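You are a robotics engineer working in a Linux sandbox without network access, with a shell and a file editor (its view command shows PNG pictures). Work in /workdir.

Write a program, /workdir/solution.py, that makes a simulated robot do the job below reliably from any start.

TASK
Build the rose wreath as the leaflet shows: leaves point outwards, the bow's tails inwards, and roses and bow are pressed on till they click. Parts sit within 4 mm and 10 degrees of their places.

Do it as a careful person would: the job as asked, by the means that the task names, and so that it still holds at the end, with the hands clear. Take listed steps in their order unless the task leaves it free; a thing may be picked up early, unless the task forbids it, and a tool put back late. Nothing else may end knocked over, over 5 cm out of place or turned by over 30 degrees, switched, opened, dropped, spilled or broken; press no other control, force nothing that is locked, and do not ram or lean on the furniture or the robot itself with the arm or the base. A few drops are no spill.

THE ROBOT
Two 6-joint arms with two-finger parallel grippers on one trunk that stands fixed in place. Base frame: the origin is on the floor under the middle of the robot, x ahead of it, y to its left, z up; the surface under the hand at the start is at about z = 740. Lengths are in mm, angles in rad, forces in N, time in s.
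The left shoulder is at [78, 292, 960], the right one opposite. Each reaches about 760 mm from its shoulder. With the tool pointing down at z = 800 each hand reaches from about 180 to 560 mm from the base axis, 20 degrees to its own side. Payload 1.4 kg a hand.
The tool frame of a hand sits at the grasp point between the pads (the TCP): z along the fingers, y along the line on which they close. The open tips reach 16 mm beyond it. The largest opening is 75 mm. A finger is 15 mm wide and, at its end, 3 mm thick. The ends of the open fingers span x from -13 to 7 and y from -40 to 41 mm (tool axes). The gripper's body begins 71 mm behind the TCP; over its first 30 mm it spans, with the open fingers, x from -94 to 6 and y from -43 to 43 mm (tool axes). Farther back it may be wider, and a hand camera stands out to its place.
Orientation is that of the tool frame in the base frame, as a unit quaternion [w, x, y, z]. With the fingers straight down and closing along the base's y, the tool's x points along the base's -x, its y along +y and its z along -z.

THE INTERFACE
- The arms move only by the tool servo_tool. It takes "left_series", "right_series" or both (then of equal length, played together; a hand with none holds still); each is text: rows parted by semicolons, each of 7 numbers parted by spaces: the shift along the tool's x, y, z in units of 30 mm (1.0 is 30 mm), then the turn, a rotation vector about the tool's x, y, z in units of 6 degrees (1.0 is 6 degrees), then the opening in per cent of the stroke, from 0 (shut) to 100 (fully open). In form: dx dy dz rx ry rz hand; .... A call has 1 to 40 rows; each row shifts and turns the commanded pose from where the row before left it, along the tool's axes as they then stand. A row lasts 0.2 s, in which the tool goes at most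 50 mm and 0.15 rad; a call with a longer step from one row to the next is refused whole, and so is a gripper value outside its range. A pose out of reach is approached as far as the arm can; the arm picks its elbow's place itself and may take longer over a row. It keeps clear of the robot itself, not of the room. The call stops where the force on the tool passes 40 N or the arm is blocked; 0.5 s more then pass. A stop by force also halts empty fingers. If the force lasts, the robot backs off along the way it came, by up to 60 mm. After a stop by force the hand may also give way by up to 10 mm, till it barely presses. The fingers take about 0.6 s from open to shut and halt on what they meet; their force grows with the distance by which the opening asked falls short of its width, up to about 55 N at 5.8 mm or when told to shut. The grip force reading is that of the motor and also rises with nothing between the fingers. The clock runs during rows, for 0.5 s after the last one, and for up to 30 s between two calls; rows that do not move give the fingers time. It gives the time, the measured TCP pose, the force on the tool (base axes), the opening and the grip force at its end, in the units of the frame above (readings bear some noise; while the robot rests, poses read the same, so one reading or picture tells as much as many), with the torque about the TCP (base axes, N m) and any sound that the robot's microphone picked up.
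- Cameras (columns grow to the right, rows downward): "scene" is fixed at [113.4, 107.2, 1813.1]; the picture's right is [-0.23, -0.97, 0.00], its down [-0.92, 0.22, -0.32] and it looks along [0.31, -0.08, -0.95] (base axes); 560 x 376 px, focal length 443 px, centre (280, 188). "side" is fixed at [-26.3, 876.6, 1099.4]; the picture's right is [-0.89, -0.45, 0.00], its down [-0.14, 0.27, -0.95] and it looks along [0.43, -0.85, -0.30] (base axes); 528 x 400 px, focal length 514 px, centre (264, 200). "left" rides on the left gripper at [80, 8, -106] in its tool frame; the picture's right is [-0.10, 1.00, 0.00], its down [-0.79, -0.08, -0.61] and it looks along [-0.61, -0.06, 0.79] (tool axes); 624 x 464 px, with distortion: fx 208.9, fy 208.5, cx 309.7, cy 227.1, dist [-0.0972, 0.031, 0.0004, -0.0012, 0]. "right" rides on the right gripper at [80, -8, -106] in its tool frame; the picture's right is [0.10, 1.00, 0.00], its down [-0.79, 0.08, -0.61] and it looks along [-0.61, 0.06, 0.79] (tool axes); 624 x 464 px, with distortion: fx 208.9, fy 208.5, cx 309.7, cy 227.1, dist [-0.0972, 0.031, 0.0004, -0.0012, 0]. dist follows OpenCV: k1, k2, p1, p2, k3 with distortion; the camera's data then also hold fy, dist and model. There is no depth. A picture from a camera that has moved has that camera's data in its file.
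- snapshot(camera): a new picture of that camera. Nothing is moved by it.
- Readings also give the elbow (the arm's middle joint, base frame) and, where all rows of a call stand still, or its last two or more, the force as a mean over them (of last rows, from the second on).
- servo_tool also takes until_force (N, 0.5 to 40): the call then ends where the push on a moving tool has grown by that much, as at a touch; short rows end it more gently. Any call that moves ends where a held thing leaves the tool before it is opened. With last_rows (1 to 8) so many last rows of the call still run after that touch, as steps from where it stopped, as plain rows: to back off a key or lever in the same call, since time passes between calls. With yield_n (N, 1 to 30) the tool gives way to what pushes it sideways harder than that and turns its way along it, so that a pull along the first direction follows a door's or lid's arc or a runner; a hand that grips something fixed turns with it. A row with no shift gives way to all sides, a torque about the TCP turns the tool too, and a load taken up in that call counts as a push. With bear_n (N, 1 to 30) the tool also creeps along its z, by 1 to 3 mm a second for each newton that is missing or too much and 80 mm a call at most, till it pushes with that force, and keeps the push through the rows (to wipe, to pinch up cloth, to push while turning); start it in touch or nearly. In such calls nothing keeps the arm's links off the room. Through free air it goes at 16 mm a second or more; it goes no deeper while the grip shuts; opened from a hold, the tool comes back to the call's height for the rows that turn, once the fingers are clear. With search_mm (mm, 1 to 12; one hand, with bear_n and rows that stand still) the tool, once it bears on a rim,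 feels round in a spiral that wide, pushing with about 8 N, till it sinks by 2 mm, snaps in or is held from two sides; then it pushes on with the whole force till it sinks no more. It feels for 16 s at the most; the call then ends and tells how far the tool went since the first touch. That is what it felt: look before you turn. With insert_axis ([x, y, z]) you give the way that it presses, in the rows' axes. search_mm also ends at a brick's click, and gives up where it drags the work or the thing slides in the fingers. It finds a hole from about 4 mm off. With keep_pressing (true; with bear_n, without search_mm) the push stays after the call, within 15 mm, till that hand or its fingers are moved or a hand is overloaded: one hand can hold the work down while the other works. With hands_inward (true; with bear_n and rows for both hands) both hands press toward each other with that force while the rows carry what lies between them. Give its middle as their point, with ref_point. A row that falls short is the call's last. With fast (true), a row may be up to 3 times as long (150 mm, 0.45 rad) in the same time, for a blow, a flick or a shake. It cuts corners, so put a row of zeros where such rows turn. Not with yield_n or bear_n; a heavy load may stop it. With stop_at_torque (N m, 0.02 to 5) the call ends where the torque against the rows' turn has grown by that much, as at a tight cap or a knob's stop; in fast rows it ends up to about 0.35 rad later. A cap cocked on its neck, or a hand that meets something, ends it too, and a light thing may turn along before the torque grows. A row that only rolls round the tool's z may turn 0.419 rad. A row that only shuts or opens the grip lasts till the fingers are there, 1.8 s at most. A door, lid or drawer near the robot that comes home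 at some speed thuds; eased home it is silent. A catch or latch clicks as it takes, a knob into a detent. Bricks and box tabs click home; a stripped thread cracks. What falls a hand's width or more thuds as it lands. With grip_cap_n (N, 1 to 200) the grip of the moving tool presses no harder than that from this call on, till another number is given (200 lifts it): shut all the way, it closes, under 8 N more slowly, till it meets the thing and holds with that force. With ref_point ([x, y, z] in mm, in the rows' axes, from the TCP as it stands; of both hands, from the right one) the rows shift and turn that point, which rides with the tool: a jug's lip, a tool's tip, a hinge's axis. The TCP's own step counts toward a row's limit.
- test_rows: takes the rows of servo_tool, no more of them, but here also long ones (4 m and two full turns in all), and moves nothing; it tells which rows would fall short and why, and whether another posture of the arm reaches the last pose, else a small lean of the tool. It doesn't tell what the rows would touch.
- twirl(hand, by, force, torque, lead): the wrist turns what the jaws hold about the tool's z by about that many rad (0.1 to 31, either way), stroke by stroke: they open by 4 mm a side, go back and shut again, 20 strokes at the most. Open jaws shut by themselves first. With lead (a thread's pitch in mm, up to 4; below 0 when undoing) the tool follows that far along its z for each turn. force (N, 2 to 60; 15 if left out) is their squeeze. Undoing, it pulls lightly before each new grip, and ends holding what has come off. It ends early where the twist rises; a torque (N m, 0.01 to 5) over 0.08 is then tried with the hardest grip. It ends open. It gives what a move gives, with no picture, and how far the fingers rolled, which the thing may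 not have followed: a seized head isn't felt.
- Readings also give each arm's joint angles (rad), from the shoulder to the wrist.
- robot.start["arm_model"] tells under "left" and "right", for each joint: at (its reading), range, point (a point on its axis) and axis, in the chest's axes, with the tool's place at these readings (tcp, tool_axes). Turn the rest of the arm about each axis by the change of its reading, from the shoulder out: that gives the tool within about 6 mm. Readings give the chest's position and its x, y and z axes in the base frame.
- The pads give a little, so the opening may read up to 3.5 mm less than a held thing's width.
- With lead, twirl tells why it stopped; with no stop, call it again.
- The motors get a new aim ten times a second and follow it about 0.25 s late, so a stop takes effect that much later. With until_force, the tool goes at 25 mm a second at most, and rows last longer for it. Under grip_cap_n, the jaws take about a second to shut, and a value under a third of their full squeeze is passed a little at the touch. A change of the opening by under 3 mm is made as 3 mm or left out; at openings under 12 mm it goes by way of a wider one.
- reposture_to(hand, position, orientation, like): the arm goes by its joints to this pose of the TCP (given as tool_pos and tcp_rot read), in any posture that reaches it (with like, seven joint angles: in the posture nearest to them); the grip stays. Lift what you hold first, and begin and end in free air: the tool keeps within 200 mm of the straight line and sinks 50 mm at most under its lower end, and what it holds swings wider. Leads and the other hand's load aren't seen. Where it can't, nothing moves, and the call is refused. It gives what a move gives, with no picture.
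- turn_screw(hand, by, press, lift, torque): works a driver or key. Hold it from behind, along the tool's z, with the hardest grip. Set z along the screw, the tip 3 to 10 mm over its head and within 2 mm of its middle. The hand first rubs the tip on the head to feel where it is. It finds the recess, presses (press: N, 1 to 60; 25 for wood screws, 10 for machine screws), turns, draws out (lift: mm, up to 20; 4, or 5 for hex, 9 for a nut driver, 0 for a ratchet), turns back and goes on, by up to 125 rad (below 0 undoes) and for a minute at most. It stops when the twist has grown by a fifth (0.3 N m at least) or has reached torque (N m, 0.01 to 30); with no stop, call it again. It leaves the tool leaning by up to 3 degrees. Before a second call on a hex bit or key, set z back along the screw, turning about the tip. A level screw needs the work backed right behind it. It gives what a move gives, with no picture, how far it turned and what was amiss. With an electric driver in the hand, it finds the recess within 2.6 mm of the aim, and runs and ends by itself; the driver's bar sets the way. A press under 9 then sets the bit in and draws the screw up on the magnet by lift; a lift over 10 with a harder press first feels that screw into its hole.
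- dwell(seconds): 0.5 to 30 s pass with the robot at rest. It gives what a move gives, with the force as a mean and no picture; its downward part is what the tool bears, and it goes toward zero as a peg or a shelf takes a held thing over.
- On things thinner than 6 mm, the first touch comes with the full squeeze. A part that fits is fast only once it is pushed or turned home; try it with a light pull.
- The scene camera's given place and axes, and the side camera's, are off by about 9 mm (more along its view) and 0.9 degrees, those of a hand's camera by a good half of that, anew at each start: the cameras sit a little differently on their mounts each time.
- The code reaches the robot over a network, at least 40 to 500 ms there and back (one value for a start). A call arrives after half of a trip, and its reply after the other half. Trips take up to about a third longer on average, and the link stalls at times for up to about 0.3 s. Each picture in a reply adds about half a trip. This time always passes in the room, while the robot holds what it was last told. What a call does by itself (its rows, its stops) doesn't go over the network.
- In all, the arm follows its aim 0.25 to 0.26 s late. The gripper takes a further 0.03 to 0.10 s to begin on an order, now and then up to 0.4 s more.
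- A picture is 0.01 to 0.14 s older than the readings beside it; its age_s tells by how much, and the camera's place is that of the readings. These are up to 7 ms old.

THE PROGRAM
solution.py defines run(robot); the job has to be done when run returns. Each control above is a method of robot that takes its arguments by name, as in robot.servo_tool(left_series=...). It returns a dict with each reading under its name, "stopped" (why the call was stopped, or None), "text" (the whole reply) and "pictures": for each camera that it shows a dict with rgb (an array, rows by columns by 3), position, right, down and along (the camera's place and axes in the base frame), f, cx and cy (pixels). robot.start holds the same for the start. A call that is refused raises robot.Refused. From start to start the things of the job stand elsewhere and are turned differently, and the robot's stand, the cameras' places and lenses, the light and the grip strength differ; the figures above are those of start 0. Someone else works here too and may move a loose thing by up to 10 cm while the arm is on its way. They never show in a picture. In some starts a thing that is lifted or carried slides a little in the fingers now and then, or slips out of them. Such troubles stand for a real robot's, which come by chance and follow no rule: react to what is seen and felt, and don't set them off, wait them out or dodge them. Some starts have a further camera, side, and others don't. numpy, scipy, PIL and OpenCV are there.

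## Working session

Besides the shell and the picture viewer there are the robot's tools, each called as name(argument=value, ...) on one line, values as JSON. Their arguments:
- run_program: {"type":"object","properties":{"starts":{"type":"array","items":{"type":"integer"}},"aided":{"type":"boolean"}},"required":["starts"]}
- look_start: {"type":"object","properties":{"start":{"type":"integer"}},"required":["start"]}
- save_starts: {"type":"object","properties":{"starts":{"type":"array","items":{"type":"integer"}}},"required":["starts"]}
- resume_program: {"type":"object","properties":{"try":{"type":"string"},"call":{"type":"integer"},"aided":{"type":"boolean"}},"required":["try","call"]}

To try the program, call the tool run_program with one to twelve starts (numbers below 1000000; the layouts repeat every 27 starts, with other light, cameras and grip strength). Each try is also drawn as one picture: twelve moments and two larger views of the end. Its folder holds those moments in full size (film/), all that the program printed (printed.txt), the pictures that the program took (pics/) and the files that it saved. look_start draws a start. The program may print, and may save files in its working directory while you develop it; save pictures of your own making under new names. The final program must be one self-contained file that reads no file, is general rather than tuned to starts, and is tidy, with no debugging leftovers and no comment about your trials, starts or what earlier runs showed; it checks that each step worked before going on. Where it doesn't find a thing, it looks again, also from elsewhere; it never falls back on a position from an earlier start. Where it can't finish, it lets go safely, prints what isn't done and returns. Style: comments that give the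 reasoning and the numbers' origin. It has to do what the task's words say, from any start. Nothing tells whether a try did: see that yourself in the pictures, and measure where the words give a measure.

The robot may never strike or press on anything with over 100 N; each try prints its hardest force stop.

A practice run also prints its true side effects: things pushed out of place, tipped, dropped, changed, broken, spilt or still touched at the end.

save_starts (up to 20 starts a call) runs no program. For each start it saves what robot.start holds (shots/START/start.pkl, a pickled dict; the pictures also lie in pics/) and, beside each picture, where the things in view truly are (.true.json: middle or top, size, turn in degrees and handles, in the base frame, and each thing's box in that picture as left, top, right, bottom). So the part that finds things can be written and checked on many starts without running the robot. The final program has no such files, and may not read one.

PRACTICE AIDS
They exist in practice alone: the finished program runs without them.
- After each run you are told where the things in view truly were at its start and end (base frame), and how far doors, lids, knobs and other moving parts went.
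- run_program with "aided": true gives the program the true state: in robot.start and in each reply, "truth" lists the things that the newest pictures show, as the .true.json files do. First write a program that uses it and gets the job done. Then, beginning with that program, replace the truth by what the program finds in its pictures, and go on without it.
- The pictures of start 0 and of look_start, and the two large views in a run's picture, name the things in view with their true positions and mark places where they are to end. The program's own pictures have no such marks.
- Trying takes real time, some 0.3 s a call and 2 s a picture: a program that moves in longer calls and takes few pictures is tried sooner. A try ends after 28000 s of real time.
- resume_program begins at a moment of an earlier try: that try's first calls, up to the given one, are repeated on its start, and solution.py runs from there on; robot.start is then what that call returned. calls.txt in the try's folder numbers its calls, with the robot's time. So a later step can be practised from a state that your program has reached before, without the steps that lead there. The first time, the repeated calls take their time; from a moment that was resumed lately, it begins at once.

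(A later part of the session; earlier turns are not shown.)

```bash
cd /workdir && wc -l src/*.py
```

```text
   202 src/a_base.py
   240 src/b_arm.py
   329 src/c_vision.py
   142 src/d_shapes.py
   132 src/e_calib.py
   111 src/f_space.py
   234 src/fa_find.py
   306 src/g_grasps.py
   282 src/h_bench.py
   170 src/i_wreath.py
   218 src/j_fitting.py
   391 src/k_build.py
  2757 total
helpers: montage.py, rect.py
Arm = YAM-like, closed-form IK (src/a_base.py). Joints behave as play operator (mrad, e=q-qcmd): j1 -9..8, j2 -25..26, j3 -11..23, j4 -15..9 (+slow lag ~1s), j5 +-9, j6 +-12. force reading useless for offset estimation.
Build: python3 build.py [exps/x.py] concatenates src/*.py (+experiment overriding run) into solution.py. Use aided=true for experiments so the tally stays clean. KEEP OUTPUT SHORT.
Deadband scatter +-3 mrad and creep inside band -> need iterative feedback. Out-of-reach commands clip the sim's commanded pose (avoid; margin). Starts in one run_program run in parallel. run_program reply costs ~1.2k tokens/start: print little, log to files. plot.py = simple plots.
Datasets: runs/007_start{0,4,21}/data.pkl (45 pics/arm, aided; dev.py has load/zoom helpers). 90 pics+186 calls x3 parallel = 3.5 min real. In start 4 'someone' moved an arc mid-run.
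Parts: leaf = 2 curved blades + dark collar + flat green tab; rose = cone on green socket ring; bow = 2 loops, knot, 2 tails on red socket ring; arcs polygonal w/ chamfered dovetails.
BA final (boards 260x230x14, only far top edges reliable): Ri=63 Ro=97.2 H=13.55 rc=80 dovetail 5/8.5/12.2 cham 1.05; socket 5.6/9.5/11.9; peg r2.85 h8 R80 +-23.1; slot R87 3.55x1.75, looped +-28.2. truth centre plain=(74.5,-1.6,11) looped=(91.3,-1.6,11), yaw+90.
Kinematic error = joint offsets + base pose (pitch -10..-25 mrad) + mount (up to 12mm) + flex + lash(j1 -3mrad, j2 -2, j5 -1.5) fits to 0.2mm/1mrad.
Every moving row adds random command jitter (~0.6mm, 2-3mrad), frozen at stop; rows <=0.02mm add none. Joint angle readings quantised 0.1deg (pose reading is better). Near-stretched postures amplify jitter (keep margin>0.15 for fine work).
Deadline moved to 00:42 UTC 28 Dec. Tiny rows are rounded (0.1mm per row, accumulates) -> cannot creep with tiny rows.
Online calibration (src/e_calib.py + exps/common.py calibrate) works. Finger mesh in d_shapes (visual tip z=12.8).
34 7
res 0.162 4672 tw=2.93(0.08) tt=1.21(0.31) tl=11.31(0.28) cw=3.43(0.08) ct=1.46(0.08) ch=8.50(0.01) x0=-1.07(0.23) y0=1.66(0.26) z0=7.49(0.39) phi=0.32(0.01) L=48.16(0.37) h1=27.25(5.77) h2=-16.24(5.87) h3=1.59(4.37) W=9.39(0.07) pw=0.85(0.01) qw=0.83(0.03) fold=0.14(0.17) fold2=-0.04(0.25) r0=-0.01(0.01) r1=0.04(0.06) bend=-1.00(0.14)
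```

```bash
cd /workdir && cat src/g_grasps.py
```

```text
# ---------------------------------------------------------------- grasps

APPROACH = 38.0  # the straight run along the fingers before a grasp and after a release
AWKWARD = 1.5  # the cost from which a grasp holds a part poorly


def grips(kind):
    """Pairs of faces that the fingers can close on: middle, direction, width, cost, and whether the part can be fitted so."""
    across = [rot_z(angle)[:, 0] for angle in np.arange(0, 180, 15) * DEG]
    if kind in ROSES:
        return [([0, 0, 20], [1, 0, 0], 44, 0, True), ([0, 0, 4], [1, 0, 0], 26, 0.8, False)]
    if kind == "leaf":
        return [([24, 0, 17.3], [0, 1, 0], 37.2, 0, True), ([0, 0, 0], [0, 1, 0], 6.9, 1.5, False), ([0, 0, -4], [1, 0, 0], 3, 2, False)] + \
               [([25, 12 * side, 18], unit(np.array([-0.25, -0.2 * side, 1])), 3, 2, False) for side in (-1, 1)]
    if kind == "bow":
        return [([0, 0, 20], [1, 0, 0], 19, 0.2, True), ([0, 0, 18], [0, 1, 0], 62.6, 0, True)] + \
               [([0, 0, 4], way, 26, 1.5, False) for way in across[::2]]
    return [([*polar(RING_MID, angle), 9.5], rot_z(angle * DEG)[:, 0], 34.6, abs(angle) / 30, True) for angle in (0, -15, 15, -29, 29)] + \
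           [([*polar(RING_MID, angle), 18.5], way, 5.7, 2.5, False) for angle in PEGS[kind] for way in across]


class Grasps:
    """All the ways to hold one kind of part, as tool poses in the part's frame."""

    DEPTHS = {5: 0.0, 8: 0.05, 11: 0.25, 13: 0.6}  # the tool's z at the contact, and the cost of so little overlap
    # For a part that is hard to reach, a grasp may be askew, or to one side so that one finger passes it closely.
    # The part then lines up as the fingers close.  The numbers are a turn in degrees and a shift along the tool's y.
    SKEWS = [(0 * UP, 0)] + [(rot_y(way) @ [angle, 0, 0], 0) for angle in (12, 24) for way in np.arange(0, 360, 60) * DEG] + \
            [(np.array([angle, 0, 0]), aside) for angle in (-24, -12, 0, 12, 24) for aside in (-4, 4)]

    def __init__(self, kind):
        self.points = thin(SHAPES[kind].surface, 2.5 if kind != "leaf" else 1.5).astype(np.float32)
        # A rose is the same at every turn about its axis.
        self.turns = np.array([pose(rot_z(angle * DEG)) for angle in range(0, 360, 15 if kind in ROSES else 360)])
        rounds = np.array([rot_y(angle) @ rot_z(flip) for angle in np.arange(0, 360, 7.5) * DEG for flip in (0, np.pi)])
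        columns = []
        for grip, (middle, way, width, cost, fits) in enumerate(grips(kind)):
            frame = Rotation.align_vectors([way], [[0, 1, 0]])[0].as_matrix()
            for depth, shallow in self.DEPTHS.items():
                straight = stack(frame @ rounds, middle) @ pose(None, [0, 0, -depth])
                for skew, aside in self.SKEWS[:1 if cost > 2 else 13 if kind in ROSES else None]:
                    angle = np.linalg.norm(skew)
                    turns = frame @ rounds @ rot(skew * DEG) if aside else frame @ rot(skew * DEG) @ rounds
                    tools = stack(turns, middle) @ pose(None, [0, aside, -depth])
                    numbers = width, cost + shallow + angle / 6 + 0.3 * abs(aside), fits and angle < 15, grip, aside
                    columns.append((tools.astype(np.float32), straight.astype(np.float32), *(np.full(len(rounds), x) for x in numbers)))
        self.tools, self.held, self.widths, self.costs, self.fits, self.grip, self.aside = (np.concatenate(column) for column in zip(*columns))
        # From above, a rose's petals hide its socket from the hand's camera, and so its tilt.
        self.blind = (kind in ROSES) * 0.7 * ramp(unit(spread_out(self.held, np.array([[80, 0, -106]]))[:, 0])[:, 2], 0.75, 0.95)
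        self.needs, self.skewed = np.full(len(self.tools), -1.0), (self.tools != self.held).any((1, 2))

    def spans(self, tools, beside):
        """How far the part reaches towards either finger; endless if it meets the body."""
        local = (self.points - tools[:, None, :3, 3]) @ tools[:, :3, :3]
        x, y, z = np.moveaxis(local, -1, 0)
        between_fingers = (z < 16 + beside) & (x < 7 + beside) & (x > finger_back(z) - beside)
        return np.where(z.min(1) < -55, np.inf, [np.where(between_fingers, side * y, -75).max(1) for side in (-1, 1)])

    def opening(self, chosen):
        """The opening that each grasp needs; endless where the fingers would close on something else, or slip over an edge."""
        unknown = np.unique(chosen[self.needs[chosen] < 0])
        for some in batches(unknown, 200):
            wide = 2 * self.spans(self.tools[some], 3.0).max(0)
            sound = (2 * self.spans(self.held[some], 0.5).max(0) < self.widths[some] + 4) & (wide < 67)
            sound &= ~self.skewed[some] | (self.spans(self.tools[some], -2.0).sum(0) > 0.88 * self.widths[some] - 2.5)
            self.needs[some] = np.where(sound, np.minimum(wide + 14 - 2 * np.abs(self.aside[some]), 75), np.inf)
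        return self.needs[chosen]


grasps_of = functools.lru_cache(Grasps)


def leaning(arm, point, angles):
    """Turns of a tool at a point, from how far it points outwards and sideways and how it is rolled."""
    out, side, roll = angles.T
    azimuth = np.arctan2(*(point[:2] - arm.kin.foot)[::-1])
    return (Rotation.from_euler("ZYX", np.c_[azimuth + 0 * out, -out, side]) * Rotation.from_rotvec(np.outer(roll, UP))).as_matrix() @ TOOL_DOWN


def effort(arm, T, width, least):
    """What it costs an arm to work at each tool pose; endless if a joint has less room than the least."""
    costs = np.full(len(T), np.inf)
    above = np.flatnonzero((T[:, 2, 2] < -0.5) & (T[:, 2, 3] + 16 * T[:, 2, 2] - np.abs(T[:, 2, 1]) * (width / 2 + 3) > TABLE - 3))
    for likely in batches(above, 20000) if len(above) else ():
        room = np.minimum(arm.room(T[likely]), arm.room(T[likely] @ pose(None, [0, 0, -APPROACH])))
        # The joints' jitter grows as the arm nears a stop or stretches out.
        costs[likely] = np.where(room > least, 5 * np.maximum(0.2 - room, 0) + 15 * np.maximum(0.06 - room, 0) + 2 * (1 + T[likely, 2, 2]), np.inf)
    return costs


def hindrance(T, opening, width, heights, give):
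    """What the things around add to that, when the hand comes in along its fingers and shuts them; give is taken off the margins."""
    back = [T @ pose(None, [0, 0, -APPROACH * share]) for share in (0.3, 0.65, 1)]
    good = np.isfinite(opening)
    for poses, widths in ((T, opening), (T, width), *((poses, opening) for poses in back)):
        good[good] = heights.free(poses[good], widths[good], -give, -1.5 * give)
    roomy = good.copy()
    roomy[good] = heights.free(T[good], opening[good], 4, 1.5) & heights.free(back[0][good], opening[good], 4, 3)
    return np.where(good, 0.8 * ~roomy, np.inf)


def takes(arm, grasps, P, chosen, tools, heights, least=-0.04, extra=None, give=0.0):
    """For each pose of a part and each chosen grasp: the least cost over the part's turns, and the tool pose that has it.

    Where an extra cost for each pair is given, only the cheapest pair of all is sure to be worked out."""
    T = P[:, None, None].astype(np.float32) @ (grasps.turns @ tools[:, None]).astype(np.float32)
    shape, T = T.shape[:3], T.reshape(-1, 4, 4)
    numbers = np.broadcast_to(chosen[:, None], shape).ravel()
    bounds = effort(arm, T, grasps.widths[numbers], least) + (0 if extra is None else np.repeat(extra.ravel(), shape[2]))
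    order, costs = np.argsort(bounds)[:np.isfinite(bounds).sum()], np.full(len(T), np.inf)
    for begin in range(0, len(order), 500):
        some = order[begin:begin + 500]
        if extra is not None and costs.min() <= bounds[some[0]]:
            break
        # A part never lies in the fingers quite as planned, which is what the margins were for.
        costs[some] = bounds[some] + hindrance(T[some], grasps.opening(numbers[some]), grasps.widths[numbers[some]], heights, give + 2 * bool(arm.load))
    best = costs.reshape(shape).argmin(2) + shape[2] * np.arange(shape[0] * shape[1]).reshape(shape[:2])
    return costs[best], T[best].astype(float)


def varied(tools, costs, count):
    """The cheapest of each bunch of grasps that point alike."""
    order, cell = np.argsort(costs)[:np.isfinite(costs).sum()], 0.15
    while len(order) > count:
        features = np.c_[tools[order, :3, 2] / cell, tools[order, :3, 0] / 1.2, tools[order, :3, 3] / (150 * cell)]
        order, cell = order[np.sort(np.unique(features.round(), axis=0, return_index=True)[1])], cell * 1.3
        if cell > 1:
            break
    return order[:count]


class Planner:
    """Works out the next move for one loose part: to a seat, or to a spot from which it can be brought there."""

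    DETOUR = 3.0  # the cost of putting a part down and taking it up again

    def __init__(self, arms, part, seats, direct, heights, reserved, spots):
        """seats holds, for each way to fit the part, the poses that it goes through; direct tells whether it is due.

        reserved is heights with the wreath's place filled, and spots are places to put it down, each with a cost."""
        self.arms, self.part, self.seats, self.direct = arms, part, seats, direct
        self.heights, self.reserved, self.spots, self.grasps = heights, reserved, spots, grasps_of(part.kind)
        self.easiest = np.inf  # the least cost of a grasp that the plan found room for

    def seating(self, arm, chosen, tools):
        """For each seat and grasp, the cost of fitting the part so, and the tool's pose."""
        give = 1.5 * (self.part.setbacks >= 1)  # a seat between other parts may leave little room
        costs, T = takes(arm, self.grasps, np.concatenate(self.seats), chosen, tools, self.heights, 0.03 if arm.load else 0.12, give=give)
        costs += 4 * np.maximum(0.3 - arm.room(T), 0)  # this is the finest work
        costs, T = (each.reshape(self.seats.shape[:2] + each.shape[1:]) for each in (costs, T))
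        return np.where(self.grasps.fits[chosen], costs.mean(1) + self.grasps.blind[chosen], np.inf), T[:, -1]

    def plain(self, R, margin=0.52):
        """The grasps that a bare top allows, when the part lies on it with this turn, and that cost little more than the best."""
        grasps, bare = self.grasps, Heights()
        T = resting(self.part.shape, R[None], np.array([[500.0, 0]]), bare) @ grasps.tools
        chosen = np.flatnonzero((grasps.costs < 1.3) & (T[:, 2, 2] < -0.6))
        chosen = chosen[np.isfinite(hindrance(T[chosen], grasps.opening(chosen), grasps.widths[chosen], bare, 0))]
        return chosen[grasps.costs[chosen] < grasps.costs[chosen].min(initial=1.3) + margin]

    def onward(self, P, spots, plain):
        """What it will cost to go on from each pose, perhaps by way of others among them; spots are the costs of lying there."""
        grasps, taking, ends = self.grasps, [np.full((len(P), 1), np.inf)], [[np.inf]]
        for arm in self.arms if len(plain) else ():
            rest = self.seating(arm, plain, grasps.held[plain])[0].min(0)
            some = varied(grasps.tools[plain], np.minimum(rest, 9) + grasps.costs[plain], 36)
            taking.append(takes(arm, grasps, P, plain[some], grasps.tools[plain[some]], self.heights, 0.05)[0] + grasps.costs[plain[some]])
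            ends.append(rest[some])
        taking, ends = np.hstack(taking), np.concatenate(ends)
        for _ in range(3):
            costs = (taking + ends).min(1)
            ends = np.minimum(ends, self.DETOUR + (taking + (costs + spots)[:, None]).min(0, initial=np.inf))
        # Where no plain grasp leads on, nearer and more upright is better; a leaf is righted best if it points away.
        distance = np.linalg.norm(P[:, :2, 3] - self.seats[:, -1, :2, 3].mean(0), axis=1)
        return np.where(np.isfinite(costs), costs, 3 * self.DETOUR + distance / 100 + (1 - P[:, 2, 2]) * (4 - 3 * P[:, 0, 0])) + spots

    def releases(self):
        """Poses in which the part may be let go, and what each costs; it may lean, as long as it falls the right way."""
        kind, poses, costs = self.part.kind, [], []
        # A part that lies the wrong way up may have to be turned in two goes.
        tilts = RESTS[kind][:1] + [tilt for tilt in RESTS[kind] if self.part.T[2, 2] < 0.7 and 45 < np.hypot(*tilt) < 90]
        for tilt in tilts:
            rest, yaws = rot(np.r_[tilt, 0] * DEG), np.arange(0, 360, 30 if any(tilt) or kind not in ROSES else 360) * DEG
            R = np.tile([rot_z(yaw) for yaw in yaws], (len(self.spots), 1, 1))
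            spots = np.repeat(self.spots, len(yaws), 0)
            P = resting(self.part.shape, R @ rest, spots[:, :2], self.heights)
            under = self.reserved.under(spread_out(P, self.part.shape.sparse), 8)
            flat = (np.ptp(under, axis=1) < 1) & (under[:, 0] < BOARD_TOP + 1)
            R, spots, onward = R[flat], spots[flat], self.onward(P[flat], spots[flat, 2], self.plain(rest))
            leans = np.vstack([0 * UP, circle(18, 0, 4)])
            if kind == "leaf" and len(tilts) > 1 and tilt == tilts[0]:  # it easily falls on its side, but over its tips only from 68 degrees on
                leans = np.vstack([0 * UP, circle(18, 0, 8), [0, -34, 0], [0, 34, 0], [0, 50, 0]])
            for lean in leans * DEG:
                poses.append(resting(self.part.shape, R @ rot(lean) @ rest, spots[:, :2], self.heights))
                costs.append(self.DETOUR + onward + 4 * np.linalg.norm(lean))
        return pose(None, 1.5 * UP) @ np.concatenate(poses), np.concatenate(costs)

    def deliver(self, arm, chosen, tools, spent):
        """The cheapest end for any of some grasps: the cost, the grasp's place in the list, the tool's pose and the seat's number."""
        best = (np.inf, None, None, None)
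        if self.direct:
            costs, T = self.seating(arm, chosen, tools)
            seat, i = np.unravel_index((costs + spent).argmin(), costs.shape)
            best = (costs[seat, i] + spent[i], i, T[seat, i], seat)
        if best[0] > spent.min() + self.DETOUR + 0.5 and len(self.releases[1]):
            some = varied(tools, spent, 36)
            costs, T = takes(arm, self.grasps, self.releases[0], chosen[some], tools[some], self.heights, -0.03 if arm.load else 0.03, self.releases[1][:, None] + spent[some])
            spot, i = np.unravel_index(costs.argmin(), costs.shape)
            best = min(best, (costs[spot, i], some[i], T[spot, i], None), key=lambda each: each[0])
        return best

    def plan(self):
        """The arm, the grasp and the tool's pose at the part for the cheapest whole move; awkward grasps are only tried in need."""
        grasps, best = self.grasps, (np.inf, None, None, None)
        fixed = slotted(self.part.shape, self.part.T)
        for low, high in ((0, 0.7), (0.7, 2.4), (2.4, 9)):
            if best[0] < low + self.DETOUR + 1:
                break
            chosen, options = np.flatnonzero((grasps.costs >= low) & (grasps.costs < high) & ~(grasps.skewed & fixed)), []
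            for arm in self.arms:
                (costs,), (T,) = takes(arm, grasps, self.part.T[None], chosen, grasps.tools[chosen], self.heights)
                spent = costs + grasps.costs[chosen] + 1.5 * np.array([(arm.side, grasps.grip[i]) in self.part.failed for i in chosen])
                good = varied(grasps.tools[chosen], spent, 250)
                options += [(spent[good].min(), arm, chosen[good], spent[good], T[good])] if len(good) else []
                self.easiest = grasps.costs[chosen[good]].min(initial=self.easiest)
            for least, arm, numbers, spent, T in sorted(options, key=lambda option: option[0]):
                if least < best[0]:
                    cost, i, _, _ = self.deliver(arm, numbers, grasps.held[numbers], spent)
                    best = (cost, arm, numbers[i], T[i]) if cost < best[0] else best
        self.cost = best[0]  #DEV
        return best[1:]

    # ---- pushing

    def outlooks(self, moves):
        """What it will cost to take the part up after each of some moves along the table."""
        part, grasps, heights = self.part, self.grasps, self.heights
        rest = rot_z(heading_of(part.T)) @ rot(np.r_[RESTS[part.kind][0], 0] * DEG)
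        ends = spread_out(moves, part.middle[None])[:, 0]
        P = resting(part.shape, moves[:, :3, :3] @ rest, ends[:, :2], heights)
        # Where no plain grasp will do, it is the better the less the arm has to stretch.
        costs = 3 + np.maximum(np.min([np.linalg.norm(ends[:, :2] - arm.kin.foot, axis=1) for arm in self.arms], 0) - 450, 0) / 20
        uneven = np.ptp(heights.under(spread_out(P, part.shape.sparse)), axis=1) > 1
        plain = self.plain(rest, 1.3)
        plain = plain[varied(grasps.tools[plain], grasps.costs[plain], 120)]
        for arm in self.arms:
            costs = np.minimum(costs, (takes(arm, grasps, P, plain, grasps.tools[plain], heights, 0.02)[0] + grasps.costs[plain]).min(1) + 1.5 * uneven)
        # It must not run into anything higher than what it rests on, nor come nearer to the table's edge than it is or than 50 mm.
        points = apply(part.T, part.shape.sparse)
        level = np.maximum(heights.under(points), np.quantile(heights.under(points), 0.8))
        edge = Heights(0 * heights.top, heights.table).room(np.vstack([part.middle, ends]), 0)
        return np.where(edge[1:] > min(edge[0], 50), costs + 15 * (heights.under(spread_out(moves, points)) > level + 2).mean(1), np.inf)

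    def strokes(self):
        """Ways to push the part with a fingertip: where it starts, its move, and the part's own move in part and in full."""
        part, points = self.part, apply(self.part.T, self.grasps.points)
        spots = part.middle + at_height(grid(*[np.arange(-2.7, 2.7, 0.06) * part.shape.size] * 2), 0)
        spots[:, 2] = self.heights.under(spots, 6) + 1.5
        gaps = np.where(points[:, 2] > spots[:, 2:] + 1.5, cdist(spots[:, :2], points[:, :2]), np.inf)
        ring = np.abs(gaps.min(1) - 10) < 1.2  # the shut tips are 14 by 6 mm
        spots, touched = spots[ring], points[gaps[ring].argmin(1)]
        some = np.unique((spots / (0.25 * part.shape.size)).round(), axis=0, return_index=True)[1]
        for spot, point, skew in ((spots[i], touched[i], skew) for i in some for skew in (-0.55, 0, 0.55)):
            way, turn, moves = rot_z(skew) @ unit((point - spot) * [1, 1, 0]), 0, [np.eye(4)]
            if way @ part.T[:3, 2] > 0 and abs(part.T[2, 1]) > 0.7:  # on its side, it is to topple back, not over
                continue
            # The touched point goes with the finger, and the part swings round it as a dragged thing does, till it slips off.
            for run in range(5, 61, 5):
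                lever = rot_z(turn) @ ((point - part.middle) * [1, 1, 0])
                turn += 5 * np.cross(lever, way)[2] / (lever @ lever + 1.2 * part.shape.size ** 2)
                moves.append(nudge(np.eye(4), np.r_[run * way, turn * UP], point))
                slips = abs(turn - skew) > 0.95
                if run > 10 and (slips or run in (30, 60)):
                    start = point - 10 * way
                    yield np.r_[start[:2], spot[2]], (run + 5) * way, moves[len(moves) * 2 // 3], moves[-1]
                if slips:
                    break

    def push(self):
        """The best push with shut fingers, for a part that is hard to take: its cost, the arm, the tool's first pose and its move."""
        part, best = self.part, (np.inf, None, None, None)
        whole, alone = (heights.including([(part.shape, part.T)]) for heights in (self.heights, Heights()))
        strokes = list(self.strokes())
        if not strokes:
            return best
        starts, moves, *stages = (np.array(column) for column in zip(*strokes))
        outlooks = np.mean([self.outlooks(stage) for stage in stages], 0)
        for arm in self.arms:
            R = leaning(arm, part.middle, grid(np.linspace(-0.2, 1.03, 8), [-0.4, 0, 0.4], np.arange(-1.6, 1.7, 0.4)))
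            # The lowest corner of the fingers' end is to be at the start's height.
            T = stack(R, starts[:, None] - 16 * R[:, :, 2] + np.outer(np.abs(R[:, 2, :2]) @ [7, 3], UP)).reshape(-1, 4, 4)
            ways, costs = np.repeat(moves, len(R), 0), np.repeat(outlooks, len(R)) + effort(arm, T, 0, -0.02)
            for some in batches(np.argsort(costs), 500):
                if costs[some[0]] >= best[0]:
                    break
                totals = costs[some] + hindrance(T[some], np.zeros(len(some)), np.zeros(len(some)), whole, 0)
                tips = spread_out(stack(np.eye(3), 8 * unit(ways[some])) @ T[some], TIPS)
                touch = np.where(tips[..., 2] < alone.under(tips), tips[..., 2], 0).max(1) - apply(part.T, part.shape.sparse)[:, 2].min()
                totals += np.where(touch > 0, touch / part.shape.size * 4, np.inf)  # a push high up tips a part over
                for share in (0.35, 0.7, 1):
                    later = stack(np.eye(3), share * ways[some]) @ T[some]
                    totals[~self.heights.free(later, 0) | (arm.room(later) < -0.02)] = np.inf
                if totals.min() < best[0]:
                    best = totals.min(), arm, T[some[totals.argmin()]], ways[some[totals.argmin()]]
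        return best
```

```bash
cd /workdir && cat src/k_build.py
```

```text
# ---------------------------------------------------------------- the job

def is_there(guess):
    """Whether a picture bears a guess out, by its edges or else its colours, or shows too little of it to tell."""
    return guess.share > 0.35 or guess.shown.sum() < 40 or cover(guess.shape, guess.views, guess.pivot, 0)(guess.T[None])[0] > 0.6


def edge_on(guess):
    """Whether a picture shows a leaf with its blades edge on: only its stem, a quarter of the outline, can then be matched."""
    return guess.shape is SHAPES["leaf"] and guess.share > 0.2 and facing(guess).max() < 0.35


class Builder:
    """Always works on the leaflet's first unfinished step, one move at a time, from what is known just then."""

    def __init__(self, robot):
        self.bench = Bench(robot)
        self.wreath = Wreath(self.bench)
        self.part = self.origin = None  # the part last handled, and the tool's pose where it was picked up
        self.obstacle = None  # a part that keeps the fingers from another one
        self.mishaps = 0  # with the part that is now in the fingers
        self.step = None  # the leaflet's step that is to be checked once it is done
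        self.slides = 0  # attempts to true up the ring

    def loose_parts(self):
        return [part for part in self.bench.parts if not part.seat]

    def in_the_way(self, part):
        radius = WREATH_RADIUS if self.wreath.arcs else PLACE_RADIUS
        return part is self.obstacle or distances(part, self.wreath.frame[None, :2, 3])[0] < radius and part.setbacks < 4

    def neighbour(self, part, reach):
        """The nearest loose part, or the next one if that has given trouble."""
        gaps = {each: distances(each, part.middle[None, :2])[0] for each in self.loose_parts() if each is not part}
        return min((each for each in gaps if gaps[each] < reach), key=lambda each: gaps[each] + 30 * each.setbacks, default=None)

    def holder(self, part):
        """The shape and pose of the arc or board in whose slot a part stands, if it does."""
        wreath, boards = self.wreath, self.bench.calibration.boards
        for seat in wreath.seats:
            if seat.kind == part.kind == "leaf" and seat.quarter in wreath.arcs and gap(part.T, wreath.place(seat))[0] < TAB:
                return wreath.arcs[seat.quarter].shape, wreath.arcs[seat.quarter].T
        if slotted(part.shape, part.T):
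            return BOARD, lying(boards[np.linalg.norm(boards[:, :2] - part.T[:2, 3], axis=1).argmin()])
        return None

    # ---- planning

    def ways(self, part):
        """All the ways to fit a part: the seat, a leaf's low side, and the poses to go through."""
        seats = [seat for seat in self.wreath.seats if seat.kind == part.kind and not seat.part]
        step = next(seats for seats in self.wreath.steps.values() if any(seat.kind == part.kind and not seat.part for seat in seats))
        places = [(seat, self.wreath.place(seat)) for seat in seats if seat in step]
        if part.kind == "looped":  # any heading will do at which the loop lies on the table
            turned = np.array([places[0][1] @ pose(rot_z(angle * DEG)) for angle in range(0, 360, 15)])
            return [(seats[0], 0, [T]) for T in turned[self.bench.ground.clears(turned, part.shape.sparse, 14, -1)]]
        if part.kind == "leaf":
            tab = pose(None, [0, 0, -TAB])
            return [(seat, side, [T @ pose(leaf_tilt(side)) @ inv(tab), T]) for seat, T in places for side in (-1, 1)]
        return [(seat, 0, [T]) for seat, T in places]

    def planner(self, part, direct):
        """The ways to fit a part, and a planner that also knows some free spots to put it down on."""
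        bench, middle = self.bench, self.wreath.frame[:3, 3]
        heights, boards = bench.heights(part), bench.calibration.boards
        reserved = Heights(heights.top.copy(), heights.table)
        reserved.top[reserved.within(middle, PLACE_RADIUS + 6)] = TABLE + 50
        # Parts are put down on, between or just behind the boards, where nothing else is kept.
        places = grid(boards[:, 0].mean() + np.arange(-130, 231, 12), np.arange(boards[1, 1] - 110, boards[0, 1] + 110, 12))
        room = np.maximum(reserved.room(places, TABLE), reserved.room(places, BOARD_TOP))
        size = np.ptp(part.shape.sparse[:, :2], axis=0).max() / 2
        costs = np.where(room > min(size + 4, 40), ramp(room, size + 35, size) + np.linalg.norm(places - middle[:2], axis=1) / 400, np.inf)
        if part is self.obstacle:
            costs[np.linalg.norm(places - part.middle[:2], axis=1) < 100] = np.inf
        spots = []
        while len(spots) < 14 and np.isfinite(costs.min()):
            spots.append([*places[costs.argmin()], costs.min()])
            costs[np.linalg.norm(places - spots[-1][:2], axis=1) < 65] = np.inf
        # Both arms reach the inside of the ring, so an upright part can change hands there.
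        if direct and len(self.wreath.arcs) == 4 and part.T[2, 2] > 0.7:
            reserved = Heights(np.where(reserved.within(middle, RING_IN), heights.top, reserved.top), heights.table)
            spots.append([*middle[:2], 1.2])
        spots, ways = np.reshape(spots, (-1, 3)), self.ways(part)
        spots[:, 2] += 1.5 * (cdist(spots[:, :2], np.reshape(part.stops, (-1, 2))) < 45).sum(1)  # lest it goes round in circles
        return ways, Planner(bench.arms, part, np.array([way[2] for way in ways]), direct, heights, reserved, spots)

    # ---- taking and leaving

    def approach(self, arm, part, T):
        """Bring the tool to a pose at a part.  A last picture on the way in corrects both poses; gives it and the tool's."""
        bench = self.bench
        bench.travel(arm, T @ pose(None, [0, 0, -APPROACH]))
        view = bench.snap(arm)
        guess = Guess(part.shape, part.T, loose(1.5, 0.015), [view.behind(bench.around(part.middle, part))])
        fit([guess], ROUGH)
        say("    before", twist(part.T, guess.T, part.middle)[:3], guess.met.round(), guess.shown.round(), "%.2f" % cover(part.shape, guess.views, part.middle, 0)(guess.T[None])[0])  #DEV
        mark(guess.views, "before", (part.kind, guess.T))  #DEV
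        # If it has been found again after a miss, this picture is at fault: it may shine, or lie before its own colour.
        seen = is_there(guess)
        part.missed = not (seen or edge_on(guess) or part.missed)
        if part.missed:
            raise Trouble("the %s may have been moved" % NAMES[part.kind])
        if seen:
            T, part.T = guess.T @ inv(part.T) @ T, guess.T
        arm.go(T @ pose(None, [0, 0, -APPROACH / 2]), 2.5, step=10)
        arm.go(T, 1.5, step=6)
        return view, T

    def push(self, part, arm, T, move):
        """Shove a part with shut fingers.  The joints' friction takes a stroke off its line by up to 5 mm;
        so the stroke is first begun in the air, and then aimed against the error that shows there."""
        arm.opening = 0
        part.pushes, part.fumbles = part.pushes + 1, 0
        over = T @ pose(None, [0, 0, -APPROACH])
        self.bench.travel(arm, shifted(over, -14 * unit(move)))
        trim = arm.stroke(arm.tool, over, 0)
        _, T = self.approach(arm, part, T)
        # The tips brush the table with about 1 N, lest they pass over a blade; a board they would drag along.
        T = shifted(T, -3.5 * UP * (self.bench.ground.under(apply(T, [0, 0, 16]) + np.outer(np.linspace(0, 1, 12), move), 8) < TABLE + 1).all())
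        for done in range(3):
            say("    stroke", trim * 1000, (arm.tool - T)[:3, 3] - move * done / 3)  #DEV
            trim = 0.3 * trim + 0.7 * arm.stroke(shifted(T, move * done / 3), shifted(T, move * (done + 1) / 3), trim)
            if not arm.near(shifted(T, move * (done + 1) / 3), 10):  # something holds the fingers up
                break
            mark([self.bench.snap(arm)], "push", (part.kind, part.T))  #DEV
        part.T = shifted(part.T, unit(move) * max((arm.tool - T)[:3, 3] @ unit(move) - 15, 0))
        arm.go(arm.tool @ pose(None, [0, 0, -APPROACH]), step=8)

    def pick(self, arm, part, grasp, T):
        """Grip a part and lift it; the opening and a picture tell whether it is held, and else it is left where it lay."""
        bench, grasps = self.bench, grasps_of(part.kind)
        arm.opening = grasps.needs[grasp] / 0.75
        view, T = self.approach(arm, part, T)
        self.origin, lay = T, part.T
        miss = (inv(arm.tool) @ T)[:3, 3] * [1, 0, 1]  # the closing fingers take out the rest
        arm.hold = arm.anchor = shifted(inv(grasps.held[grasp].astype(float)), miss)
        arm.load, arm.grasp, self.mishaps = part, grasp, 0
        if np.linalg.norm(miss) < 5:  # else it would be held by its very edge, and fall
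            arm.grip(0)
        say("    width", arm.width, grasps.widths[grasp], (inv(T) @ arm.tool)[:3, 3], miss)  #DEV
        if arm.opening == 0 and abs(arm.width + 1 - grasps.widths[grasp]) < 5:  # the pads give a little
            if not self.holder(part) or self.draw_out(arm, view, *self.holder(part)):
                arm.go(bench.raised(arm, arm.tool, T[2, 3] + 30), step=8)
                held = held_pose(arm, [bench.snap(arm)])
                if is_there(held):
                    arm.hold = arm.anchor = inv(arm.tool) @ held.T
                if is_there(held) or arm.width > 1.5 and (edge_on(held) or not grasps.fits[grasp]):  # a finger may hide most of it
                    part.fumbles = 0
                    return
                arm.go(shifted(T, UP), step=6)
        part.failed.add((arm.side, grasps.grip[grasp]))
        part.fumbles += 1
        self.release(arm)
        part.T = lay
        raise Trouble("the %s was not gripped well" % NAMES[part.kind])

    def draw_out(self, arm, before, shape, T):
        """Draw a leaf out of a thing's slot.  It leans there as far as it can, so it is set upright first: jammed, it would lift the thing."""
        leaf, others = arm.tool @ arm.hold, [thing for thing in self.bench.things() if thing[0] is not shape]

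        def in_place(view):
            guess = Guess(shape, T, loose(0.7, 0.003), [view.behind(others)], trust=on_top)
            fit([guess], (2, 2))
            return guess.share

        for lean in (0, 0), (0, -2.5), (2.5, 0), (-2.5, 0), (0, 2.5):
            R = rot_z(heading_of(leaf)) @ rot(np.r_[lean, 0] * DEG)
            upright = pose(R, apply(leaf, -TAB / 2 * UP) + R @ (TAB / 2 * UP)) @ inv(arm.hold)
            arm.go(upright, step=2, touching=True)
            arm.go(shifted(upright, (TAB + 3) * UP), step=2, touching=True)
            shares = in_place(before), in_place(self.bench.snap(arm))
            say("    drawn out", shares)  #DEV
            if shares[1] > 0.65 * shares[0] - 0.1:
                return True
            arm.go(upright, step=2, touching=True)
        return False

    def release(self, arm):
        part = arm.load
        part.T = arm.tool @ arm.hold
        if arm.opening == 0:
            arm.grip(max(grasps_of(part.kind).needs[arm.grasp], arm.width + 10))
        arm.load = None
        arm.go(arm.tool @ pose(None, [0, 0, -APPROACH]), step=8)

    def put_down(self, arm, T):
        self.bench.travel(arm, self.bench.raised(arm, T, T[2, 3] + 20))
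        arm.go(shifted(T, 5 * UP), 2.5, step=8)
        arm.go(T, step=3, touching=True)
        self.release(arm)

    def fetch(self, kind, seats):
        """Choose a part, one that is in the way if there is any, look at it closely and pick it up."""
        wreath, parts = self.wreath, self.loose_parts()
        parts = [part for part in parts if part.kind != kind and self.in_the_way(part)] or [part for part in parts if part.kind == kind]
        if not parts:
            self.part = None
            self.bench.hunt()
            if any(part.kind == kind for part in self.loose_parts()):
                return
            if kind in self.bench.lost:  # it may be half hidden by a neighbour, where it was last seen
                self.obstacle = self.neighbour(self.bench.lost[kind], 60)
                self.bench.parts.append(self.bench.lost.pop(kind))
            raise Trouble("no %s is found" % NAMES[kind])
        # The farthest part goes first, while there are the most seats to choose from.
        part = self.part = min(parts, key=lambda part: (part is not self.obstacle, part.setbacks // 2, part is not self.part, not self.in_the_way(part),
                                                        -np.linalg.norm(part.middle - wreath.frame[:3, 3])))
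        say("FETCH", part.kind, part.middle, "tilt %.0f" % (tilt_of(part.T) / DEG))  #DEV
        near = [seat for seat in seats if seat.kind == part.kind and kind in ("plain", "leaf")
                and np.linalg.norm(apply(wreath.place(seat), part.shape.middle) - part.middle) < 40]
        views = self.bench.inspect(part, [wreath.place(seat) for seat in near])
        for seat in near:  # after a mishap it may be in its place all the same
            with contextlib.suppress(Trouble):
                if wreath.confirm(seat, part, views):
                    return wreath.fill(seat, part)
        planner = self.planner(part, part.kind == kind)[1]
        arm, grasp, T = planner.plan()
        cost = planner.cost  #DEV
        # A part easily slips from an awkward grasp, so it is rather pushed to where it can be taken well.
        hopeless = arm is None or planner.easiest >= AWKWARD and (arm.side, planner.grasps.grip[grasp]) in part.failed
        hopeless |= part.fumbles >= 2
        poor = hopeless or planner.easiest >= AWKWARD and planner.grasps.costs[grasp] >= 4
        if poor and not self.holder(part) and part.pushes < 2 + hopeless * (1 + part.setbacks):
            outlook, *push = planner.push()
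            say("  push %.1f" % outlook, "instead of %.1f" % cost, *([push[0].side, apply(push[1], [0, 0, 16]), push[2], push[1][:3, 2]] if push[0] else []))  #DEV
            if outlook < (np.inf if hopeless else 11):
                return self.push(part, *push)
        if arm is None:
            self.obstacle = self.neighbour(part, 110)
            raise Trouble("no grasp for the %s" % NAMES[part.kind])
        say("  plan %.1f" % cost, arm.side, "grip", grasps_of(part.kind).grip[grasp], "cost %.1f" % grasps_of(part.kind).costs[grasp], "lean %.0f" % (180 - tilt_of(T) / DEG), "room %.2f" % arm.room(T), "at", part.middle)  #DEV
        self.pick(arm, part, grasp, T)

    def bring(self, arm, kind):
        """Fit the held part if it is due and can be fitted as it is held; else put it down where it can be taken better."""
        part, wreath = arm.load, self.wreath
        ways, planner = self.planner(part, part.kind == kind and self.mishaps < 2)
        cost, _, T, number = planner.deliver(arm, np.array([arm.grasp]), inv(arm.hold)[None], np.zeros(1))
        say("  BRING %.1f" % cost, "seat", None if number is None else (ways[number][0].quarter, ways[number][1]), *([] if T is None else [T[:3, 3], "lean %.0f" % (180 - tilt_of(T) / DEG), "room %.2f" % arm.room(T)]))  #DEV
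        if not np.isfinite(cost) or self.mishaps > 3:
            self.put_down(arm, shifted(self.origin, UP))
            raise Trouble("no place for the %s" % NAMES[part.kind])
        self.obstacle = None
        if number is None:
            part.setbacks += 0.5
            part.stops.append(apply(T @ arm.hold, part.shape.middle)[:2])
            if planner.grasps.costs[arm.grasp] >= AWKWARD:  # if it falls as it lay, something else is tried
                part.failed.add((arm.side, planner.grasps.grip[arm.grasp]))
            return self.put_down(arm, T)
        seat, side, _ = ways[number]
        if kind == "looped":
            wreath.site = T @ arm.hold
            self.put_down(arm, T)
            self.bench.inspect(part)
            if not wreath.holds(seat, part.T):
                raise Trouble("the looped arc does not lie flat in its place")
            return wreath.fill(seat, part)
        fitting, seat.access = Fitting(wreath, arm, seat), (arm, planner.grasps.needs[arm.grasp], inv(wreath.place(seat)) @ T)
        part.failed.add((arm.side, grasps_of(kind).grip[arm.grasp]))  # only matters if it has to be taken again
        if kind == "plain":
            fitting.join_arc()
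        elif kind == "leaf":
            fitting.plant_leaf(side)
        else:
            fitting.press_on(T @ arm.hold)
        part.T = fitting.now
        wreath.fill(seat, part)
        self.release(arm)
        self.check(seat, fitting.views())

    def check(self, seat, views):
        """Make sure of a seat.  A part that is not seen in it from any side is taken again, unless it has clicked on or carries others."""
        wreath, part = self.wreath, seat.part
        if wreath.confirm(seat, part, views) or any(wreath.confirm(seat, part, self.bench.close_views(part.middle, count)) for count in (2, 3)):
            return
        if seat.kind in ("plain", "leaf") and not any(each.host is part for each in self.bench.parts):
            self.part = part
            wreath.empty(seat)
            raise Trouble("the %s does not sit in its place" % NAMES[seat.kind])
        print("In doubt: the %s on quarter %d." % (NAMES[seat.kind], seat.quarter))

    # ---- the whole

    def review(self):
        """Look the whole wreath over, since fitting one part may have disturbed another."""
        self.step = None
        for quarter, arc in self.wreath.arcs.items():
            views = self.bench.close_views(arc.middle)
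            for seat in self.wreath.seats:
                if seat.quarter == quarter and seat.part and seat.kind != "looped":
                    self.check(seat, views)

    def true_up(self):
        """The joints' play lets the ring shear, which takes the last arc up to 4 mm aside; tells whether that had to be put right.

        The arc is slid by its white rose, which can still be gripped as when it was fitted: its neighbours came before it."""
        bench, wreath = self.bench, self.wreath
        seat = next(seat for seat in wreath.steps["the white roses"] if seat.quarter == 2)
        self.check(seat, bench.close_views(wreath.frame[:3, 3]))
        aside = apply(inv(wreath.frame) @ wreath.arcs[2].T, [RING_MID, 0, 0])[1]
        say("  ASIDE %.1f" % aside, shear(bench.robot))  #DEV
        aside += FORCED.pop() if FORCED else 0  #DEV
        if abs(aside) < 1.5 or self.slides == 3:
            return False
        arm, width, tool = seat.access
        self.slides, self.step, arm.opening = self.slides + 1, "the bow", width / 0.75
        bench.travel(arm, wreath.place(seat) @ tool @ pose(None, [0, 0, -APPROACH]))
        if not wreath.confirm(seat, seat.part, [bench.snap(arm)]):
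            raise Trouble("the %s is not seen in its place" % NAMES[seat.kind])
        T = wreath.place(seat) @ tool
        arm.go(T, 1.2, step=6)
        try:
            arm.grip(0)
            arm.go(shifted(T, -1.2 * aside * wreath.frame[:3, 1]), 0.7, step=1, touching=True)  # a fifth is lost in the rose's play
            say("  slid", -aside, arm.width, (arm.tool - T)[:3, 3] @ wreath.frame[:3, :3])  #DEV
        finally:
            arm.grip(width)
            arm.go(arm.tool @ pose(None, [0, 0, -APPROACH]), step=8)
        return True

    def recover(self):
        """Open a hand that has lost its part; that part is looked for below it."""
        for arm in self.bench.arms:
            if arm.dropped and arm.load:
                part, T = arm.load, arm.tool @ arm.hold
                part.T = resting(part.shape, T[None, :3, :3], apply(T, part.shape.middle)[None, :2], self.bench.ground)[0]
                arm.load = None
                arm.grip(min(grasps_of(part.kind).needs[arm.grasp], 75))
                self.bench.inspect(part)
            arm.dropped = False

    def advance(self):
        """Make one move; tells whether there is more to do."""
        wreath = self.wreath
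        if self.bench.scene_pose is None:
            self.survey()
        self.recover()
        if self.step and self.step not in wreath.undone():
            self.review()
        if not wreath.undone():
            return self.true_up()
        seats = [seat for seat in wreath.steps[wreath.undone()[0]] if not seat.part]
        holding = [arm for arm in self.bench.arms if arm.load]
        if holding:
            self.step = wreath.undone()[0] if wreath.arcs else None
            self.bring(holding[0], seats[0].kind)
        else:
            if not wreath.arcs:
                wreath.choose_site()
            self.fetch(seats[0].kind, seats)
        return True

    def survey(self):
        """Calibrate, and find the parts; what the first pictures do not show is looked for from elsewhere."""
        self.bench.recount(self.bench.calibrate())
        for _ in range(2):
            if self.bench.missing():
                self.bench.hunt()

    def build(self):
        """Go on till all is done, or a part has given too much trouble; a setback that no part is to blame for counts tenfold."""
        setbacks = 0
        while setbacks < 60 and not (self.part and self.part.setbacks > 16):
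            checkpoint(self)  #DEV
            try:
                if not self.advance():
                    return
            except FAILURES as trouble:
                print("Setback:", trouble)
                if not isinstance(trouble, Trouble): say(traceback.format_exc())  #DEV
                say("SETBACK", trouble)  #DEV
                setbacks, self.mishaps = setbacks + (1 if self.part else 10), self.mishaps + 1
                if self.part:
                    self.part.setbacks += 1

    def finish(self):
        """Let go of any part where it came from, and take both hands away."""
        for arm in self.bench.arms:
            with contextlib.suppress(*FAILURES):
                if arm.load:
                    self.put_down(arm, shifted(self.origin, UP))
        for arm in 2 * self.bench.arms:  # the one may have stood in the other's way
            with contextlib.suppress(*FAILURES):
                self.bench.park(arm)
        print("Not done: " + ", ".join(self.wreath.undone()) + "." if self.wreath.undone() else "The wreath is built.")


def run(robot):
    builder = Builder(robot)
    builder.build()
    builder.finish()
```

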